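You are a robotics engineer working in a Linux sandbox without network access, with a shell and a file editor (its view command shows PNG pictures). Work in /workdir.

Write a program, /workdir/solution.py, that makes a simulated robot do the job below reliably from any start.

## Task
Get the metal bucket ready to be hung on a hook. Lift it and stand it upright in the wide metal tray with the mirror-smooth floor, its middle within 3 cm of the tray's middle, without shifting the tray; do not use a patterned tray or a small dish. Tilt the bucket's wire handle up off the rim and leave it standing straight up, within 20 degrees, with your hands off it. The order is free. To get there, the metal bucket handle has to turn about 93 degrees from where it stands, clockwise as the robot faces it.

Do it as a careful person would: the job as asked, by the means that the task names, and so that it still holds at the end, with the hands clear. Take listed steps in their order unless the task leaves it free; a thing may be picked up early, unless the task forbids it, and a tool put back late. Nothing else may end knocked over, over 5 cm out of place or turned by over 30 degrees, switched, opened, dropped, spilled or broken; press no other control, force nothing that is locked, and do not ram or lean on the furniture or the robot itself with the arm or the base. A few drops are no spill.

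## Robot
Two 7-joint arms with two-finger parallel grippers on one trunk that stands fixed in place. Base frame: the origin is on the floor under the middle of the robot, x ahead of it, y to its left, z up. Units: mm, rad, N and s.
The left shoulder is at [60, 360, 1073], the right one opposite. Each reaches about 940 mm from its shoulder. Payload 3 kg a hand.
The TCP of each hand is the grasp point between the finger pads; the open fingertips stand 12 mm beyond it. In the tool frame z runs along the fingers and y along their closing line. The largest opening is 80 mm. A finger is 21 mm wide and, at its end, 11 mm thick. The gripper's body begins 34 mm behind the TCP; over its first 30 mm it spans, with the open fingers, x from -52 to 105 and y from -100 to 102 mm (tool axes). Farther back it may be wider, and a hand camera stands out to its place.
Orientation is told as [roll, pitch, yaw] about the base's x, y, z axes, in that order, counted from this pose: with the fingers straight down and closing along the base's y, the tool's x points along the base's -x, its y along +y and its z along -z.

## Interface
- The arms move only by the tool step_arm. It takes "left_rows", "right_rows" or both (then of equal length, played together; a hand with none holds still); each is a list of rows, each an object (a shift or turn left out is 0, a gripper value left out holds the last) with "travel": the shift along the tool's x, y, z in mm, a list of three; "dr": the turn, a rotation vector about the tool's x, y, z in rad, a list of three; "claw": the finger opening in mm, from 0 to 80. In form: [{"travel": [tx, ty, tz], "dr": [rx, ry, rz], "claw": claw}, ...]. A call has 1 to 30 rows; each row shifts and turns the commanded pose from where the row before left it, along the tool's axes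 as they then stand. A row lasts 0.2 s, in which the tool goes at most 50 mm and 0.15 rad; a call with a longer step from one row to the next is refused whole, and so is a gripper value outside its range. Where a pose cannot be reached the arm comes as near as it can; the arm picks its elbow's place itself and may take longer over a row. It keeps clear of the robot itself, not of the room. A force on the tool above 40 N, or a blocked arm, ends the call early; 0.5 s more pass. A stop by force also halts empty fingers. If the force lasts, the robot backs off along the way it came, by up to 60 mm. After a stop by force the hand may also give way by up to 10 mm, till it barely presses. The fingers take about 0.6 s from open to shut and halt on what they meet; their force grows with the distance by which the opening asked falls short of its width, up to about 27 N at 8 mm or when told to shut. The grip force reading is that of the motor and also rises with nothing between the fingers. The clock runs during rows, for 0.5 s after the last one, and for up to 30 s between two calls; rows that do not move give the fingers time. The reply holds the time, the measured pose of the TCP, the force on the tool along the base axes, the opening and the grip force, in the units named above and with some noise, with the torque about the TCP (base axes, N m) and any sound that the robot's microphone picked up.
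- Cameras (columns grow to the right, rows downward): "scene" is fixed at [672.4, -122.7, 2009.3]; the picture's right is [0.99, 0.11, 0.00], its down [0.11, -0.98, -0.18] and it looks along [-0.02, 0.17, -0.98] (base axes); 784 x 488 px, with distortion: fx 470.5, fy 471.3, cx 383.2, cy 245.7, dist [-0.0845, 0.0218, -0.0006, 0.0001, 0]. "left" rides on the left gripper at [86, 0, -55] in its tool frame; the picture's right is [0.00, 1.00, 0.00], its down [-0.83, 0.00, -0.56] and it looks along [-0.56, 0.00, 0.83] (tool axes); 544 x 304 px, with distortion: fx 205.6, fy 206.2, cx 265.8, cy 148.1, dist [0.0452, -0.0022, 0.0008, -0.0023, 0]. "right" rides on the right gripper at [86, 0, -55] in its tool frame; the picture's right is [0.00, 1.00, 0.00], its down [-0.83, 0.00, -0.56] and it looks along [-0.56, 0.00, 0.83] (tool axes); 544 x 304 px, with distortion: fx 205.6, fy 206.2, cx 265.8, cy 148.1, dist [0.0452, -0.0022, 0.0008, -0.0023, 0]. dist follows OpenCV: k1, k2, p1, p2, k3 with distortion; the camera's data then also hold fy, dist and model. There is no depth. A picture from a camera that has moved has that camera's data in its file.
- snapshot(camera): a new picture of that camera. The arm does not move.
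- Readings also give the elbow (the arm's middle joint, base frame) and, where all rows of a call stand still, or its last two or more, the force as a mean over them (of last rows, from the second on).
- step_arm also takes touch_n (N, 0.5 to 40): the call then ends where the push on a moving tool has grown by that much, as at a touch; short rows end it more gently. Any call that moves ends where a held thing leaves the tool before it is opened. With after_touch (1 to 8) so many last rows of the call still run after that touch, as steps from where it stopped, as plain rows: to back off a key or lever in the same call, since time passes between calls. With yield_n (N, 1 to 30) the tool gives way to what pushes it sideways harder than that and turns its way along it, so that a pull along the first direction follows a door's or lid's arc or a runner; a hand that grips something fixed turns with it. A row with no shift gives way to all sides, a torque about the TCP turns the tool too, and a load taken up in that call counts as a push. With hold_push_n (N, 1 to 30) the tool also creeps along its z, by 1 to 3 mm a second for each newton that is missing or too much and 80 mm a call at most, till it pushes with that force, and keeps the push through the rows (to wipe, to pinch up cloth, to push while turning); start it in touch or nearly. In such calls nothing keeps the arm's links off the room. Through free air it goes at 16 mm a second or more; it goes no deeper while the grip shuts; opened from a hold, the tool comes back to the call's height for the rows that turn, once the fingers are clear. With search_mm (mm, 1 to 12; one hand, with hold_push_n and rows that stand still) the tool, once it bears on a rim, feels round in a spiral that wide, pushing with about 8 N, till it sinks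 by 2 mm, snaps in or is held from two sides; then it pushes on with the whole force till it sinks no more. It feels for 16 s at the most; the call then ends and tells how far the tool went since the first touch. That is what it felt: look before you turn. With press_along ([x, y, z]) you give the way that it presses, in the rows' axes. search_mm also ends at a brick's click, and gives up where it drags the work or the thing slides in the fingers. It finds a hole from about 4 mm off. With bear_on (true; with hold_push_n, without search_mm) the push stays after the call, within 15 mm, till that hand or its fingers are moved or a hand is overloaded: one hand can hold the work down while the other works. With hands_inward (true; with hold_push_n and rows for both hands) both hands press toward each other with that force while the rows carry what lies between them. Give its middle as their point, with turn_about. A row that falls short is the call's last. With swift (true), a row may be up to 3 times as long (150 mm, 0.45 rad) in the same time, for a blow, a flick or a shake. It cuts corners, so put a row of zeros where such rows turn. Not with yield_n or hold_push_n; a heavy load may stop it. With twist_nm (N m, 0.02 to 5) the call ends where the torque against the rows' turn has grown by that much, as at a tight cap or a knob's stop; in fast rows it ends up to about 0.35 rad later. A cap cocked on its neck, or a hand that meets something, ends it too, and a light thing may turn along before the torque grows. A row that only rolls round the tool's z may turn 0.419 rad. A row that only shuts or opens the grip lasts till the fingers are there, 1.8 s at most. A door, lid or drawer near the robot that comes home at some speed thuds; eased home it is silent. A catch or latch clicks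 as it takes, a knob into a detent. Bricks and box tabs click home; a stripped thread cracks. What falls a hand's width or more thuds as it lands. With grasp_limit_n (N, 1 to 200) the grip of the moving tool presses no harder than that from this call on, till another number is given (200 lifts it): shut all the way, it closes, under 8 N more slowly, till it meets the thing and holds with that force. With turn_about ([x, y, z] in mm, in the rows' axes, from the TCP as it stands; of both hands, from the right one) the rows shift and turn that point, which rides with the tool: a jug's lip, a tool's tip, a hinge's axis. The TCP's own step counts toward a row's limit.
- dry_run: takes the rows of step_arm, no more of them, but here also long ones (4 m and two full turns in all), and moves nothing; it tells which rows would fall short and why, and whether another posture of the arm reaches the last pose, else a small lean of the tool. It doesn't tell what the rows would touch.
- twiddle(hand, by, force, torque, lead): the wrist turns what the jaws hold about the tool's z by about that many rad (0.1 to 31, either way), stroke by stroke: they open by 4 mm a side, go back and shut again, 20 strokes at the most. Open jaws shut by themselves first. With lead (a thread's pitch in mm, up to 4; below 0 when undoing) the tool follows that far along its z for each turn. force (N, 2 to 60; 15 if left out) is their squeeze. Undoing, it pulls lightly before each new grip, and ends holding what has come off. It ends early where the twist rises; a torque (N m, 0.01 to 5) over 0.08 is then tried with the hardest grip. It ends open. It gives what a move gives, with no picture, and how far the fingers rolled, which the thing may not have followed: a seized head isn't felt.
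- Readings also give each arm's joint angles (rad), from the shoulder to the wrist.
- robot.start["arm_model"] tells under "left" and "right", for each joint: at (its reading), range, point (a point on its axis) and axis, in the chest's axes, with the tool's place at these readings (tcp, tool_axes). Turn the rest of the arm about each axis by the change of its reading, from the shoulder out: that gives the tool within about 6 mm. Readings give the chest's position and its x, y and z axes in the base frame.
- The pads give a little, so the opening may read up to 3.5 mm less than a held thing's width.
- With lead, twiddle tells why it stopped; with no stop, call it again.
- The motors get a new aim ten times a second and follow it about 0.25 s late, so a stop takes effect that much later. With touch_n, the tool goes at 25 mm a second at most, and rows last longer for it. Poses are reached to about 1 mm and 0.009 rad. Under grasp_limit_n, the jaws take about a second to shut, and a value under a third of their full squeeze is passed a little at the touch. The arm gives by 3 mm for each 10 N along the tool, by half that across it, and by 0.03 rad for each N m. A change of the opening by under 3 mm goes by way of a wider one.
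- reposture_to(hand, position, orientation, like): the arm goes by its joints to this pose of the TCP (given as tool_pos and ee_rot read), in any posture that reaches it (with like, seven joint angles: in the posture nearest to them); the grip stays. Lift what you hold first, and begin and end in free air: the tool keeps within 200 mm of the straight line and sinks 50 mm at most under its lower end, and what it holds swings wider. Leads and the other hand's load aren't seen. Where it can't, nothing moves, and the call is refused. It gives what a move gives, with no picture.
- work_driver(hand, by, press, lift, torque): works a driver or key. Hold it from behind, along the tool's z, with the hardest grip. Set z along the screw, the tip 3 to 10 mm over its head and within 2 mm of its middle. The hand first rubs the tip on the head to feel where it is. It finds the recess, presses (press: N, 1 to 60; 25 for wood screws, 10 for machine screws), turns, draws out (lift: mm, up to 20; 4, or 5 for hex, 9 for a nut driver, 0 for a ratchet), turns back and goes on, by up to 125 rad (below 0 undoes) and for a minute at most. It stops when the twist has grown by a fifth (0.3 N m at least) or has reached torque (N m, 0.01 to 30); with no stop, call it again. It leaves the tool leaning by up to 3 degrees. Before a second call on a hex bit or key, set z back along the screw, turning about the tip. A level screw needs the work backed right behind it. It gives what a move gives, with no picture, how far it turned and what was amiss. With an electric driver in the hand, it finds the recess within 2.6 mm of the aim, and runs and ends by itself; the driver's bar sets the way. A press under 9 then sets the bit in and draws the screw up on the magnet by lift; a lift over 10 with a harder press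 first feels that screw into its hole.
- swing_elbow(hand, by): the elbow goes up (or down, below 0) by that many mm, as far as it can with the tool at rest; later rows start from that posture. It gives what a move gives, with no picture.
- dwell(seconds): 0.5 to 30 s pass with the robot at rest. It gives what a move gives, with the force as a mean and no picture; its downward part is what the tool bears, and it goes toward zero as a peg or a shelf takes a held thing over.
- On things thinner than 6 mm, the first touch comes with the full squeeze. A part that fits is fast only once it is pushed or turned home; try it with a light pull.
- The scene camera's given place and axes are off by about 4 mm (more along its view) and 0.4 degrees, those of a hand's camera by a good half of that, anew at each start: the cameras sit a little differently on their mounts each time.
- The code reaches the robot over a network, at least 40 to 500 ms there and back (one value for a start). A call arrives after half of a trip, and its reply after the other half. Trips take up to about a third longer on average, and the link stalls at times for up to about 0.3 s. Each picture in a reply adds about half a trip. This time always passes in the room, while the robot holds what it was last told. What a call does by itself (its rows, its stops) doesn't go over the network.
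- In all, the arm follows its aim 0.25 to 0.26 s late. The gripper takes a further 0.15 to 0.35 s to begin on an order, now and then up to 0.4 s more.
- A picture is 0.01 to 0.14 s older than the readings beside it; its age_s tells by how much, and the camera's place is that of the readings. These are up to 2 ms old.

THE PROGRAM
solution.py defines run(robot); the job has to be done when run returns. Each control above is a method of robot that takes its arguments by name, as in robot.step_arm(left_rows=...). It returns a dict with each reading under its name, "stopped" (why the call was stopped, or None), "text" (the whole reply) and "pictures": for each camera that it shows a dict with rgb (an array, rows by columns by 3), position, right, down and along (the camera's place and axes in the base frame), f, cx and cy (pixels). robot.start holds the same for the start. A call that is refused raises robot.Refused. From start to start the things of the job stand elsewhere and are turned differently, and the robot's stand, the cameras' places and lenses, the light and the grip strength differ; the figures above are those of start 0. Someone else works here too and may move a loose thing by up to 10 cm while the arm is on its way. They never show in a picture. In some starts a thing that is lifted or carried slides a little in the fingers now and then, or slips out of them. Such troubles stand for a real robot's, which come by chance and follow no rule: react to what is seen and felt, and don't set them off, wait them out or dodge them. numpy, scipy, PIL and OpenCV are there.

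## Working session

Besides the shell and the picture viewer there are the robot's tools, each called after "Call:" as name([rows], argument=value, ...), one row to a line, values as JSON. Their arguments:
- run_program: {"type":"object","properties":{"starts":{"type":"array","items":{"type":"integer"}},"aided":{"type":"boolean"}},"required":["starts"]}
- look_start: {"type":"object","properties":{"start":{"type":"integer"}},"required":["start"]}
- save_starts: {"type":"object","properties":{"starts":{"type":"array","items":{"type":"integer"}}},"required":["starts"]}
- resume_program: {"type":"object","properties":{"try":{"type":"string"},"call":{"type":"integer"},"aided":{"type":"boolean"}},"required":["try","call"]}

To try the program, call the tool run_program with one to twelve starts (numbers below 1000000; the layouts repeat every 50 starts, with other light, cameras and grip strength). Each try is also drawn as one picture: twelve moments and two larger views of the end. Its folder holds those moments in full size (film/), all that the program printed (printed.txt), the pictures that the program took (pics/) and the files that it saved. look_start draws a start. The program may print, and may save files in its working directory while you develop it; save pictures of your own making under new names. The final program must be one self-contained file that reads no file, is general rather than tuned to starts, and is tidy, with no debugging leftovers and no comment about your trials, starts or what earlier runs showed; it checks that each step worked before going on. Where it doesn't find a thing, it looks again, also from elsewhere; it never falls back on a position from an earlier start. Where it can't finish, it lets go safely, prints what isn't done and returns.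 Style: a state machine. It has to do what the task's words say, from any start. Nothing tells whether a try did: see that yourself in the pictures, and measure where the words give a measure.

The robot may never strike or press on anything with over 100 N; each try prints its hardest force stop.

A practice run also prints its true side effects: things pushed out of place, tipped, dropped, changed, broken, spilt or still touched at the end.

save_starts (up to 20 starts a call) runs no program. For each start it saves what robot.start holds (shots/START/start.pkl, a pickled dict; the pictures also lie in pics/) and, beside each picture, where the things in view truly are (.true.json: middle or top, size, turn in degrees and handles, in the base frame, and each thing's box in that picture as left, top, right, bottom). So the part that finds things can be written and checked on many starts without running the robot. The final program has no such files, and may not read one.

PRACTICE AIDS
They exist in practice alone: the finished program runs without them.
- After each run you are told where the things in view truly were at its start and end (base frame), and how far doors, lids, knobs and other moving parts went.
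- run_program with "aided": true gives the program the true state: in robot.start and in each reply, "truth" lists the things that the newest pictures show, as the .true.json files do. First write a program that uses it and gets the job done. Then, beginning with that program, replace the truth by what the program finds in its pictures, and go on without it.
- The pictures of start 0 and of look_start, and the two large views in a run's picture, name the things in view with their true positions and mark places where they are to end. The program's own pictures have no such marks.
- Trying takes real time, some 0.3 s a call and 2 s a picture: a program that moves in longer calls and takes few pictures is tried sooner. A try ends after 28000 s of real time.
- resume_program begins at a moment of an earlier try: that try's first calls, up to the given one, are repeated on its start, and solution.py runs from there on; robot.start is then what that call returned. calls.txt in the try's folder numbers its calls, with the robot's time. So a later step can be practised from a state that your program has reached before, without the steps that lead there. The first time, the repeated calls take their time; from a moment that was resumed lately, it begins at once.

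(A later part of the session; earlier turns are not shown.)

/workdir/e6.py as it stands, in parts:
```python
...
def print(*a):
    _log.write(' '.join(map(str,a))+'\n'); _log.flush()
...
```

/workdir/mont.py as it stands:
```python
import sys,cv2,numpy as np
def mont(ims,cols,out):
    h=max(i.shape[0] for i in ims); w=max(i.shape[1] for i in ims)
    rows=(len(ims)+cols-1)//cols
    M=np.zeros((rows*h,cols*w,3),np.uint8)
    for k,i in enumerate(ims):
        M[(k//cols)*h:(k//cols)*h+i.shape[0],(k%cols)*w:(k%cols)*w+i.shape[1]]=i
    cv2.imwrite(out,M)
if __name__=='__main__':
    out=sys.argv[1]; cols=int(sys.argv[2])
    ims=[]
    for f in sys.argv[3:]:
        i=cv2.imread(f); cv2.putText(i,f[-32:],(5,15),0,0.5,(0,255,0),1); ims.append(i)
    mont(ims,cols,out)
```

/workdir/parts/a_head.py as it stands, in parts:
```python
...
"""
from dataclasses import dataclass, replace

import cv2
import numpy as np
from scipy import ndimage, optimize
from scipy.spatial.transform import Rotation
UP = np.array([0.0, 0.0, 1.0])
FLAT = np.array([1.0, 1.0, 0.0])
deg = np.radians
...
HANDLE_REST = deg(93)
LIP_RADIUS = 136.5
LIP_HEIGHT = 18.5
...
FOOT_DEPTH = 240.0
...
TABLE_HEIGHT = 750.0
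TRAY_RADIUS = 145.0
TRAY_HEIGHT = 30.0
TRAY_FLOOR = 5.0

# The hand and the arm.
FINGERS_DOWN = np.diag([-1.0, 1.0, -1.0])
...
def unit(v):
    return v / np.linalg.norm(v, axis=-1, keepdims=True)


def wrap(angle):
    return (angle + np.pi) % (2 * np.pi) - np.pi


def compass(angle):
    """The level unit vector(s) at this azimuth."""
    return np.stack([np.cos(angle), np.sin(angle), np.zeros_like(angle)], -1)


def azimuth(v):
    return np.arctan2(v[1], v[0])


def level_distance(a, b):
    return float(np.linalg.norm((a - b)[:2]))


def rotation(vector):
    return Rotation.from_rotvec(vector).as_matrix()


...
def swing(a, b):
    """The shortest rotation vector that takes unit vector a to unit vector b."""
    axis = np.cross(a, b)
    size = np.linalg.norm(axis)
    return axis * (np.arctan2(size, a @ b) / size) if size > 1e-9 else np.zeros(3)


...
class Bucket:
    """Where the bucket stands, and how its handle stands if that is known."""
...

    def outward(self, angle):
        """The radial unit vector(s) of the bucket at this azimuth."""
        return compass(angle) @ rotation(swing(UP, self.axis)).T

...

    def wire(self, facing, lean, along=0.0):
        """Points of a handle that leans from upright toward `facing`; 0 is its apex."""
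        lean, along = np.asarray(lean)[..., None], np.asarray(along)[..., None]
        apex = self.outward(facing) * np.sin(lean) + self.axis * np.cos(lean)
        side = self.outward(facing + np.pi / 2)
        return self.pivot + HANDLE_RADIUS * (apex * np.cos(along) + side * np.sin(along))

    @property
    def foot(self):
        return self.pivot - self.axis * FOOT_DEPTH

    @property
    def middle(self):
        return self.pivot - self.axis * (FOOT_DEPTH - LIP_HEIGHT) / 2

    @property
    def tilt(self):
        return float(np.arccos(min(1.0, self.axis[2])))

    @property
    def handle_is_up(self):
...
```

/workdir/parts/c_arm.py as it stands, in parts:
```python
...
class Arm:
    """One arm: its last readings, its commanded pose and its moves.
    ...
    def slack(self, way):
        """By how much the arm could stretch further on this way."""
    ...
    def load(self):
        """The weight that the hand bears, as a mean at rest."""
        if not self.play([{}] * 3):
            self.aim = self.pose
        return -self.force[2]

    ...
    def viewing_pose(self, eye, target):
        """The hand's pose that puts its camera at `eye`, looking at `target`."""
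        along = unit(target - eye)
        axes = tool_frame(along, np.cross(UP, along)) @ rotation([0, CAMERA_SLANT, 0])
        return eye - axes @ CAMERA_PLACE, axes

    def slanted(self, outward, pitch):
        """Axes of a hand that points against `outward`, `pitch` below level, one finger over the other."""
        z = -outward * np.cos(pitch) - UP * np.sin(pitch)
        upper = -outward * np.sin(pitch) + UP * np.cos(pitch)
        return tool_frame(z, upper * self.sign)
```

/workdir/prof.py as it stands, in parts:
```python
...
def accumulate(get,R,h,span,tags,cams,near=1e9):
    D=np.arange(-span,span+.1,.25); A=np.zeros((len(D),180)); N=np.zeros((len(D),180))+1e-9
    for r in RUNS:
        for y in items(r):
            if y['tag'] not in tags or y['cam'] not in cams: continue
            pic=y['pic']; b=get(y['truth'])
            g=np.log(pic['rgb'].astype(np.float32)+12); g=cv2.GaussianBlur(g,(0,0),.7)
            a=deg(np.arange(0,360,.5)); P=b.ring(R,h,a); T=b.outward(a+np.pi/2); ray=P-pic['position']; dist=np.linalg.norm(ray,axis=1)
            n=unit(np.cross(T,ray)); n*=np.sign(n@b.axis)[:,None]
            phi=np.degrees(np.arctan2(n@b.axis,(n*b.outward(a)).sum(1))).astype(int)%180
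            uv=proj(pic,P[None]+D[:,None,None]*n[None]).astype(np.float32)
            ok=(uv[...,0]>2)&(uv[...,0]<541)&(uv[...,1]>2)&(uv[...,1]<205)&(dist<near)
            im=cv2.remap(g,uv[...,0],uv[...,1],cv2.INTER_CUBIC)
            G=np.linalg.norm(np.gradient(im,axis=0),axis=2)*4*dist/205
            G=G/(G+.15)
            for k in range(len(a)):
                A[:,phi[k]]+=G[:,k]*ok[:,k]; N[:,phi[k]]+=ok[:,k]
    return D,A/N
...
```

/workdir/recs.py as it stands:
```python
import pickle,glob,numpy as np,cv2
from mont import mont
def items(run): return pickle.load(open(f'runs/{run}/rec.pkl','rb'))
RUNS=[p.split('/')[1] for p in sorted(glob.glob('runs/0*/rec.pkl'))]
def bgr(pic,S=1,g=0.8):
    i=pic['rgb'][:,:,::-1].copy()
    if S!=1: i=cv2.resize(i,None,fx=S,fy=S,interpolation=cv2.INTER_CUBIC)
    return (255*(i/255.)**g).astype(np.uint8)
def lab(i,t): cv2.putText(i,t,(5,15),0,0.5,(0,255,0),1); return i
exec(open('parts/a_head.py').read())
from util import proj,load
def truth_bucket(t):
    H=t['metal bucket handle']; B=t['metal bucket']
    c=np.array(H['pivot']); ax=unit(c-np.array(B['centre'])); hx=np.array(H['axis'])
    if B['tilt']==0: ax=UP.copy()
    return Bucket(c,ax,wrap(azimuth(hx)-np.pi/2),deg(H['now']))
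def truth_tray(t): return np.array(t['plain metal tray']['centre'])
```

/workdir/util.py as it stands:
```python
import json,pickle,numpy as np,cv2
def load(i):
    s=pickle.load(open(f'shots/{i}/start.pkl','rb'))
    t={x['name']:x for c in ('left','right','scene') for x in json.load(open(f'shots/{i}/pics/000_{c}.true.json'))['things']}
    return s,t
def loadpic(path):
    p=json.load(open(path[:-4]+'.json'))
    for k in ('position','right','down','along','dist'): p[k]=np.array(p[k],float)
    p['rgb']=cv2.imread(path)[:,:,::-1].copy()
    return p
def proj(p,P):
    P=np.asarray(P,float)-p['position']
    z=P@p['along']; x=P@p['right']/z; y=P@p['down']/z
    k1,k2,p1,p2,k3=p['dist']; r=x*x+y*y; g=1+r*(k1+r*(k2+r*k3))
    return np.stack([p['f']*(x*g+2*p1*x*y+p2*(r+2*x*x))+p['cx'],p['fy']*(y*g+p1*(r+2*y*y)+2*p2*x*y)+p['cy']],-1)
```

```bash
cd /workdir && cat > parts/b_vision.py <<'E'


# -------------------------------------------------------------------- vision

class Picture:
    """A camera's picture, read at points of the room."""

    def __init__(self, data):
        self.eye = np.array(data["position"], float)
        self.axes = np.array([data["right"], data["down"], data["along"]], float)
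        self.focal = np.array([data["f"], data["fy"]], float)
        self.centre = np.array([data["cx"], data["cy"]], float)
        self.distortion = data["dist"]
        self.colour = cv2.GaussianBlur(np.log(data["rgb"].astype(np.float32) + 12), (0, 0), 0.6)

    def pixel_size(self, points):
        """How many mm one pixel covers at these points."""
        return np.maximum((points - self.eye) @ self.axes[2], 20.0) / self.focal[0]

    def project(self, points):
        """The pixels of these points, and which of them are in view."""
        x, y, z = np.moveaxis((points - self.eye) @ self.axes.T, -1, 0)
        x, y = x / np.maximum(z, 1.0), y / np.maximum(z, 1.0)
        k1, k2, p1, p2, k3 = self.distortion
        r2 = np.minimum(x * x + y * y, 3.0)
        gain = 1 + r2 * (k1 + r2 * (k2 + r2 * k3))
        bent = np.stack([x * gain + 2 * p1 * x * y + p2 * (r2 + 2 * x * x),
                         y * gain + 2 * p2 * x * y + p1 * (r2 + 2 * y * y)], -1)
        pixels = bent * self.focal + self.centre
        limit = np.array(self.colour.shape[1::-1]) - 1
        seen = (z > 20) & (r2 < 3.0) & np.all((pixels > 1) & (pixels < limit - 1), -1)
        return np.clip(pixels, 0, limit).astype(np.float32), seen

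    def read(self, points):
        """The log colour at a 2-D array of points, and which of them are in view."""
        pixels, seen = self.project(points)
        colour = cv2.remap(self.colour, pixels, None, cv2.INTER_CUBIC, borderMode=cv2.BORDER_REPLICATE)
        return colour, seen

    def thin_lines(self, directions):
        """For each direction and pixel, how clearly a thin light or dark line runs there (0 to 1)."""
        x, y = np.meshgrid(np.arange(-5, 6), np.arange(-5, 6))
        maps = []
        for angle in np.arange(directions) * np.pi / directions:
            cos, sin = np.cos(angle), np.sin(angle)
            strip = np.clip(6 - abs(x * cos + y * sin), 0, 3) * np.clip(1 - abs(y * cos - x * sin), 0, 1)
            middle = cv2.filter2D(self.colour, -1, strip / strip.sum())
            left, right = (cv2.warpAffine(middle, np.array([[1, 0, -sin * side], [0, 1, cos * side]]),
                                          middle.shape[1::-1], borderMode=cv2.BORDER_REPLICATE)
                           for side in (-2, 2))
            ridge = np.maximum(middle - np.maximum(left, right), np.minimum(left, right) - middle)
            ridge = np.maximum(ridge.max(-1), 0)
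            maps.append(cv2.dilate(ridge / (ridge + 0.04), np.ones((3, 3))))
        return np.array(maps)


def level_grid(half_width, cell):
    """Offsets of a square level grid round the origin."""
    ticks = np.arange(-int(half_width / cell), int(half_width / cell) + 1) * cell
    return np.stack(np.broadcast_arrays(ticks[None], ticks[:, None], 0.0), -1)


def is_smooth(picture, centre):
    """Whether the surface round a point is free of pattern."""
    offsets = level_grid(75.0, picture.pixel_size(centre))
    colour, seen = picture.read(centre + offsets)
    radius = np.linalg.norm(offsets, axis=-1)
    inside = seen & (radius > 35) & (radius < 75)
    return inside.sum() > 20 and np.quantile(np.hypot(*np.gradient(colour.mean(-1)))[inside], 0.3) < 0.02


def find_rings(picture, around, span, radius, least):
    """Centres of level rings with a smooth inside, the clearest first.

    They lie within `span` of a point and at its height.  A ring's votes (up
    to 1, at `least` so many) tell how well the edges under it run along it.
    """
    cell = 3.0
    offsets = level_grid(radius + 9, cell)
    grid = around + level_grid(span + radius + 9, cell)
    colour, seen = picture.read(grid)
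    dy, dx = np.gradient(cv2.GaussianBlur(colour, (0, 0), 0.8), axis=(0, 1))
    slope = dx + 1j * dy
    direction = seen * (slope ** 2).sum(-1) / ((abs(slope) ** 2).sum(-1) + 0.002)
    spoke = offsets[..., 0] + 1j * offsets[..., 1]
    ring = np.clip(1 - abs(abs(spoke) - radius + 1.5) / 7, 0, 1)
    ring /= ring.sum()
    votes = signal.fftconvolve(direction, ring * np.exp(-2j * np.angle(spoke)), "valid").real
    votes /= np.sqrt(np.maximum(signal.fftconvolve(seen, ring, "valid"), 0.3))
    margin = len(ring) // 2
    peaks = (votes == ndimage.maximum_filter(votes, 15)) & (votes > least)
    centres = grid[margin:-margin, margin:-margin][peaks][np.argsort(-votes[peaks])]
    return [centre for centre in centres[:6] if is_smooth(picture, centre)]


class Rim(NamedTuple):
    centre: np.ndarray
    axis: np.ndarray
    quality: float


def fit_rim(picture, centre, axis, radius, spread, outer=False):
    """Shift and tilt a circle onto the upper (or `outer`) outline of a rim in the picture.

    `spread` tells how far the guess may be off: level, in height and in tilt.
    An outline is an edge with no parallel edge just beyond it.
    """
    random = np.random.default_rng(0)
    angles = np.linspace(0, 2 * np.pi, 180, endpoint=False)
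    per_pixel, middle, beyond = 4, 80, 12
    across = np.arange(-middle, middle + 1)[:, None] / per_pixel
    spread = np.repeat(spread, [2, 1, 2])
    change, scatter = np.zeros(5), spread
    for blur in (10, 4, 1):
        tilted = rotation(np.append(change[3:], 0)) @ axis
        spokes = compass(angles) @ rotation(swing(UP, tilted)).T * radius
        points = centre + change[:3] + spokes
        normal = unit(np.cross(np.cross(tilted, spokes), points - picture.eye))
        normal *= np.sign((normal * (spokes if outer else tilted)).sum(1))[:, None]
        pixel = picture.pixel_size(points)[:, None]
        colour, seen = picture.read(points[:, None] + (normal * pixel)[:, None] * across)
        slope = np.roll(colour, -2, 1) - np.roll(colour, 2, 1)
        edge = np.linalg.norm(ndimage.gaussian_filter1d(slope, 1, 0, mode="wrap"), axis=-1)
        edge /= edge + 0.07
        outline = (edge - 0.6 * np.roll(edge, -beyond, 1)) * seen * np.roll(seen, -beyond, 1)
        outline[:, :2] = outline[:, -beyond - 2:] = 0
        outline = ndimage.gaussian_filter1d(outline, blur, 1) / max(seen[:, middle].sum(), 60)
        effect = np.hstack([normal, np.cross(spokes, normal)[:, :2]]) / pixel * per_pixel
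        origin = change
        for _ in range(5):
            trials = change + random.standard_normal((600, 5)) * scatter
            places = np.clip(np.rint((trials - origin) @ effect.T).astype(int) + middle, 0, 2 * middle)
            fits = outline[np.arange(len(angles)), places].sum(1)
            best = np.argsort(0.005 * ((trials / spread) ** 2).sum(1) - fits)[:30]
            change = trials[best].mean(0)
            scatter = 0.7 * trials[best].std(0) + 0.3 * scatter
        scatter = np.maximum(scatter, spread * blur / 40)
    return Rim(centre + change[:3], rotation(np.append(change[3:], 0)) @ axis, float(fits[best].mean()))


def fit_bucket(picture, guess, spread):
    """The bucket whose lip lies near that of the guess, or None."""
    rim = fit_rim(picture, guess.lip, guess.axis, LIP_RADIUS, spread)
    if rim.quality < 0.42:
        return None
    return replace(guess, pivot=rim.centre - rim.axis * LIP_HEIGHT, axis=rim.axis)


def track_bucket(picture, known):
    """The bucket in a hand's picture, also if it has been moved or tipped a little; or None."""
    rings = find_rings(picture, known.lip * FLAT + UP * STANDING_LIP, 250, LIP_RADIUS, 0.3)
    guesses = [Bucket.with_lip_at(ring) for ring in rings[:2]] + [known]
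    for spread in ((8, 3, 0.03), (15, 10, 0.1)):
        for guess in guesses:
            bucket = fit_bucket(picture, guess, spread)
            if bucket:
                return bucket
    return None


def track_tray(picture, known):
    """The middle of the tray's rim, also if it has been moved or is half hidden; or None."""
    guesses = [known] + find_rings(picture, known, 130, TRAY_RADIUS, 0.3)[:2]
    rims = [fit_rim(picture, guess, UP, TRAY_RADIUS, (6, 1, 0.002), outer=True) for guess in guesses]
    best = max(rims, key=lambda rim: rim.quality)
    if best.quality < 1.2 * rims[0].quality:
        best = rims[0]
    return best.centre * FLAT + UP * known[2] if best.quality > 0.22 else None


def wire_evidence(picture, bucket, facings, leans):
    """For each facing and lean, how much the picture speaks for a handle that stands so."""
    directions = 12
    lines = picture.thin_lines(directions)
    along = np.linspace(-np.pi / 2, np.pi / 2, 61)
    evidence = []
    for facing in facings:
        points = bucket.wire(facing, leans[:, None], along)
        pixels, seen = picture.project(points)
        column, row = np.moveaxis(np.rint(pixels).astype(int), -1, 0)
        course = np.gradient(pixels, axis=1)
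        direction = np.rint(np.arctan2(course[..., 1], course[..., 0]) / np.pi * directions).astype(int)
        # Leave out what lies behind the wall or right in front of the lip.
        rays = points - picture.eye
        rays *= ((bucket.lip - picture.eye) @ bucket.axis / (rays @ bucket.axis))[..., None]
        off_lip = np.linalg.norm(picture.eye + rays - bucket.lip, axis=-1) - LIP_RADIUS
        above = (points - bucket.lip) @ bucket.axis > 0
        seen &= np.where(above, abs(off_lip + 8) > 14, off_lip > 10)
        length = np.minimum(np.linalg.norm(course, axis=-1), 4.0)
        evidence.append((seen * length * (lines[direction % directions, row, column] - 0.5)).sum(1))
    return np.array(evidence)


def find_handle(views):
    """The handle's facing and lean from (picture, bucket) pairs.

    A raised handle shows in every view; one that shows nowhere lies on the far side.
    """
    facings = deg(np.arange(0.0, 360.0, 3.0))
    leans = np.append(deg(np.arange(0.0, 80.0, 2.0)), HANDLE_REST)
    evidence = sum(wire_evidence(picture, bucket, facings, leans) for picture, bucket in views)
    evidence[:, :-1] -= 25
    best, lean = np.unravel_index(evidence.argmax(), evidence.shape)
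    near = abs(wrap(facings - facings[best])) < np.pi / 2
    weights = near * np.exp((evidence[:, lean] - evidence.max()) / 2)
    return azimuth(weights @ compass(facings)), leans[lean]
E
python3 - <<'E'
s=open('/workdir/parts/a_head.py').read()
s=s.replace('''from dataclasses import dataclass, replace
''','''from collections import Counter
from dataclasses import dataclass, replace
from enum import Enum, auto
from typing import NamedTuple
''').replace("from scipy import ndimage, optimize","from scipy import ndimage, signal")
s=s.replace('''TRAY_FLOOR = 5.0
''','''TRAY_FLOOR = 5.0
STANDING_LIP = TABLE_HEIGHT + FOOT_DEPTH + LIP_HEIGHT + 2
''')
s=s.replace('''    def outward(self, angle):''','''    @classmethod
    def with_lip_at(cls, centre):
        return cls(centre - UP * LIP_HEIGHT, UP)

    def outward(self, angle):''')
s=s.replace('''    @property
    def foot(self):''','''    @property
    def lip(self):
        return self.pivot + self.axis * LIP_HEIGHT

    @property
    def foot(self):''')
open('/workdir/parts/a_head.py','w').write(s)
E
cat > t9.py <<'E'
from recs import *
import time
exec(open('parts/b_vision.py').read())
np.set_printoptions(linewidth=200,suppress=True,precision=2)
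rg=np.random.default_rng(0); t0=time.time()
# scene
bad=0
for i in range(40):
    s,t=load(i); p=Picture(s['pictures']['scene']); b=truth_bucket(t); T=truth_tray(t)
    rb=find_rings(p,np.array([750,0,STANDING_LIP]),650,LIP_RADIUS,.6); rt=find_rings(p,np.array([750,0,780.]),650,TRAY_RADIUS,.6)
    if not rb or not rt or level_distance(rb[0],b.pivot)>20 or level_distance(rt[0],T)>20: print('scene',i,len(rb),len(rt))
print(time.time()-t0)
Q=[];N=[];W=[];E=[];TT=[];NT=[];NP=[]
for r in RUNS:
    for y in items(r):
        p=Picture(y['pic']); b=truth_bucket(y['truth']); T=truth_tray(y['truth'])+UP*15
        if y['tag'] in('inspect','final') and y['cam']!='scene' and not (y['tag']=='final' and y['cam']=='left'):
            g=Bucket(b.pivot+rg.uniform(-100,100,3)*FLAT,UP); f=track_bucket(p,g)
            E.append(np.linalg.norm(f.pivot-b.pivot) if f else 999)
            Q.append(fit_rim(p,b.lip,UP,LIP_RADIUS,(8,3,.03)).quality)
            c=b.lip+compass(rg.uniform(0,6.3))*rg.uniform(60,200)
            for sp in ((8,3,.03),(15,10,.1)):
                f=fit_rim(p,c,UP,LIP_RADIUS,sp)
                if np.linalg.norm(f.centre-b.lip)>10: N.append(f.quality)
            f=fit_rim(p,b.lip+rg.standard_normal(3)*[8,8,8],rotation(compass(rg.uniform(0,6.3))*deg(9))@UP,LIP_RADIUS,(15,10,.1)); W.append((np.linalg.norm(f.centre-b.lip),f.quality))
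        if y['tag'] in('prescoop','prepinch'):
            for d in (0,15,30,60):
                f=fit_rim(p,b.lip+compass(rg.uniform(0,6.3))*d,b.axis,LIP_RADIUS,(5,2,.005)); NP.append((d,np.linalg.norm(f.centre-b.lip),f.quality))
        if y['tag'] in('hover','final') and y['cam']!='scene' and not (y['tag']=='hover' and y['cam']=='right'):
            a=track_tray(p,T+rg.standard_normal(3)*FLAT*3); c=track_tray(p,T+compass(rg.uniform(0,6.3))*rg.uniform(20,100))
            TT.append([np.linalg.norm(x-T) if x is not None else 999 for x in (a,c)]+[fit_rim(p,T,UP,TRAY_RADIUS,(6,1,.002),True).quality,fit_rim(p,T+compass(rg.uniform(0,6.3))*rg.uniform(50,130),UP,TRAY_RADIUS,(6,1,.002),True).quality])
print('track err',np.sort(E)[-8:]); print('true q',np.sort(Q)[:8]); print('null q',np.sort(N)[-8:]); W=np.array(W); print('wide',(W[:,0]<8).mean(),W[W[:,0]>=8])
NP=np.array(NP); ok=NP[:,1]<9; print('close ok q',np.sort(NP[ok,2])[:8],'bad q',NP[~ok][np.argsort(-NP[~ok,2])[:8]],[ (d,ok[NP[:,0]==d].mean()) for d in (0,15,30,60)])
TT=np.array(TT); print('tray',np.sort(TT[:,0])[-6:],np.sort(TT[:,1])[-8:],np.sort(TT[:,2])[:5],np.sort(TT[:,3])[-5:]); print(time.time()-t0)
E
timeout 550 python3 t9.py
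```

```text
scene 1 1 0
11.191726684570312
track err [ 5.24  5.25  5.43  5.78  5.92  6.06  7.15 18.16]
true q [0.52 0.54 0.55 0.56 0.56 0.57 0.58 0.58]
null q [0.3  0.31 0.32 0.32 0.33 0.34 0.35 0.35]
wide 0.9333333333333333 [[13.12  0.61]
 [ 8.32  0.64]
 [21.65  0.66]
 [ 8.9   0.66]
 [19.41  0.62]
 [18.57  0.63]]
close ok q [0.39 0.43 0.45 0.5  0.51 0.52 0.52 0.53] bad q [[15.   11.93  0.54]
 [15.   13.18  0.53]
 [30.   10.41  0.5 ]
 [15.   10.55  0.49]
 [15.   13.52  0.49]
 [30.   14.93  0.49]
 [30.   18.48  0.47]
 [15.   19.3   0.46]] [(0, np.float64(1.0)), (15, np.float64(0.775)), (30, np.float64(0.0)), (60, np.float64(0.0))]
tray [5.47 5.66 5.85 5.99 6.33 6.86] [ 5.98  6.04  6.09  6.39  6.69  6.74  9.03 17.35] [0.3  0.3  0.3  0.31 0.31] [0.2  0.21 0.21 0.21 0.24]
52.34676265716553
```

```bash
cd /workdir && python3 - <<'E'
s=open('parts/b_vision.py').read()
a=s.index("def fit_bucket"); b=s.index("def track_tray")
s=s[:a]+'''def fit_bucket(picture, guesses, spread):
    """The bucket whose lip fits the picture best, near one of these guesses; or None."""
    rims = [fit_rim(picture, guess.lip, guess.axis, LIP_RADIUS, spread) for guess in guesses]
    best = max(rims, key=lambda rim: rim.quality)
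    return Bucket(best.centre - best.axis * LIP_HEIGHT, best.axis) if best.quality > 0.42 else None


def track_bucket(picture, known):
    """The bucket in a hand's picture, also if it has been moved or tipped a little; or None."""
    rings = find_rings(picture, known.lip * FLAT + UP * STANDING_LIP, 250, LIP_RADIUS, 0.3)
    guesses = [known] + [Bucket.with_lip_at(ring) for ring in rings[:3]]
    return fit_bucket(picture, guesses, (8, 3, 0.03)) or fit_bucket(picture, guesses, (15, 10, 0.1))


def mean_bucket(buckets):
    return Bucket(np.mean([b.pivot for b in buckets], 0), unit(np.mean([b.axis for b in buckets], 0)))


'''+s[b:]
s=s.replace("best.quality > 0.22","best.quality > 0.25")
open('parts/b_vision.py','w').write(s)
E
cat > t10.py <<'E'
from recs import *
exec(open('parts/b_vision.py').read())
np.set_printoptions(linewidth=200,suppress=True,precision=2)
D=[(y['tag'],Picture(y['pic']),truth_bucket(y['truth'])) for r in RUNS for y in items(r) if y['tag'] in('prescoop','prepinch')]
for sp in ((5,2,.005),(10,2,.005),(14,2,.005)):
  rg=np.random.default_rng(0)
  for d in (3,15,30,60):
    R=[]
    for tag,p,b in D:
        g=b.lip+compass(rg.uniform(0,6.3))*d
        f=fit_rim(p,g,b.axis,LIP_RADIUS,sp); R.append((np.linalg.norm(f.centre-b.lip),np.linalg.norm(f.centre-g),f.quality))
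    R=np.array(R); acc=(R[:,2]>.42)&(R[:,1]<10); print(sp,d,'accepted',acc.mean().round(2),'err of accepted',np.sort(R[acc,0])[-5:],'minq',R[:,2].min().round(2))
exec(open('parts/c_arm.py').read())
class Rb: pass
rb=Rb(); rb.start=load(0)[0]; R=Arm(rb,'right'); L=Arm(rb,'left'); print(R.shoulder)
for d in (600,700,780,820,850,880):
  row=[]
  for off in (-20,0,20,40,55):
    c=R.shoulder*FLAT+compass(deg(35))*d+UP*992; b=Bucket(c,UP); f=deg(35+180+off); a=compass(f)
    ax=R.slanted(a,deg(45)); z=ax[:,2]; u=ax[:,1]*R.sign; ax2=R.slanted(a,deg(12))
    row.append([round(R.slack([(b.wire(f,0.)+u*23+z*4,ax)])),round(R.slack([(b.wire(f,0.)+ax2[:,2]*8+UP*55,ax2)]))])
  print(d,row)
p=R.viewing_pose(np.array([0,0,1245.])+compass(deg(-130))*290,np.array([0,0,780.])); print(p[0],p[1][:,2])
p=R.viewing_pose(np.array([0,0,1245.])+compass(deg(-130))*290,np.array([0,0,980.])); print(p[0],p[1][:,2])
E
timeout 550 python3 t10.py
```

```text
(5, 2, 0.005) 3 accepted 1.0 err of accepted [4.72 4.81 4.95 5.14 5.55] minq 0.5
(5, 2, 0.005) 15 accepted 0.15 err of accepted [ 8.81 12.13 12.72 13.25 13.81] minq 0.33
(5, 2, 0.005) 30 accepted 0.02 err of accepted [22.64] minq 0.18
(5, 2, 0.005) 60 accepted 0.0 err of accepted [] minq 0.12
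(10, 2, 0.005) 3 accepted 1.0 err of accepted [4.76 4.79 5.2  5.22 5.8 ] minq 0.49
(10, 2, 0.005) 15 accepted 0.05 err of accepted [11.89 13.43] minq 0.4
(10, 2, 0.005) 30 accepted 0.0 err of accepted [] minq 0.19
(10, 2, 0.005) 60 accepted 0.0 err of accepted [] minq 0.13
(14, 2, 0.005) 3 accepted 1.0 err of accepted [4.75 4.8  5.24 5.27 5.8 ] minq 0.46
(14, 2, 0.005) 15 accepted 0.05 err of accepted [11.89 13.37] minq 0.43
(14, 2, 0.005) 30 accepted 0.02 err of accepted [23.09] minq 0.21
(14, 2, 0.005) 60 accepted 0.0 err of accepted [] minq 0.14
[  59.9 -360.2 1072.9]
600 [[271, 322], [277, 325], [271, 322], [249, 300], [225, 266]]
700 [[177, 225], [183, 226], [177, 225], [157, 205], [133, 173]]
780 [[100, 146], [107, 147], [100, 146], [81, 128], [57, 96]]
820 [[62, 107], [68, 107], [62, 107], [43, 89], [19, 58]]
850 [[33, 77], [39, 78], [33, 77], [14, 60], [-9, 29]]
880 [[4, 48], [10, 48], [4, 48], [-15, 30], [-38, 0]]
[-132.56 -157.98 1186.67] [-0.03 -0.03 -1.  ]
[-124.45 -148.31 1211.39] [ 0.15  0.18 -0.97]
```

```bash
cd /workdir && python3 - <<'E'
from recs import *
ims=[]
for i in range(0,40,2):
    s,t=load(i); p=s['pictures']['scene']
    x=np.arange(1150,300,-3.); y=np.arange(650,-500,-3.)
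    P=np.stack(np.broadcast_arrays(x[:,None],y[None],750.),-1)
    uv=proj(p,P).astype(np.float32); im=cv2.remap(bgr(p),uv[...,0],uv[...,1],cv2.INTER_LINEAR)
    for X in (450,500,650,900): im[int((1150-X)/3),::6]=(0,255,0)
    b=truth_bucket(t); cv2.circle(im,(int((650-b.foot[1])/3),int((1150-b.foot[0])/3)),35,(0,255,255),1)
    ims.append(lab(im,str(i)))
mont(ims,4,'v/a.png')
E
```

```text
(no output)
```

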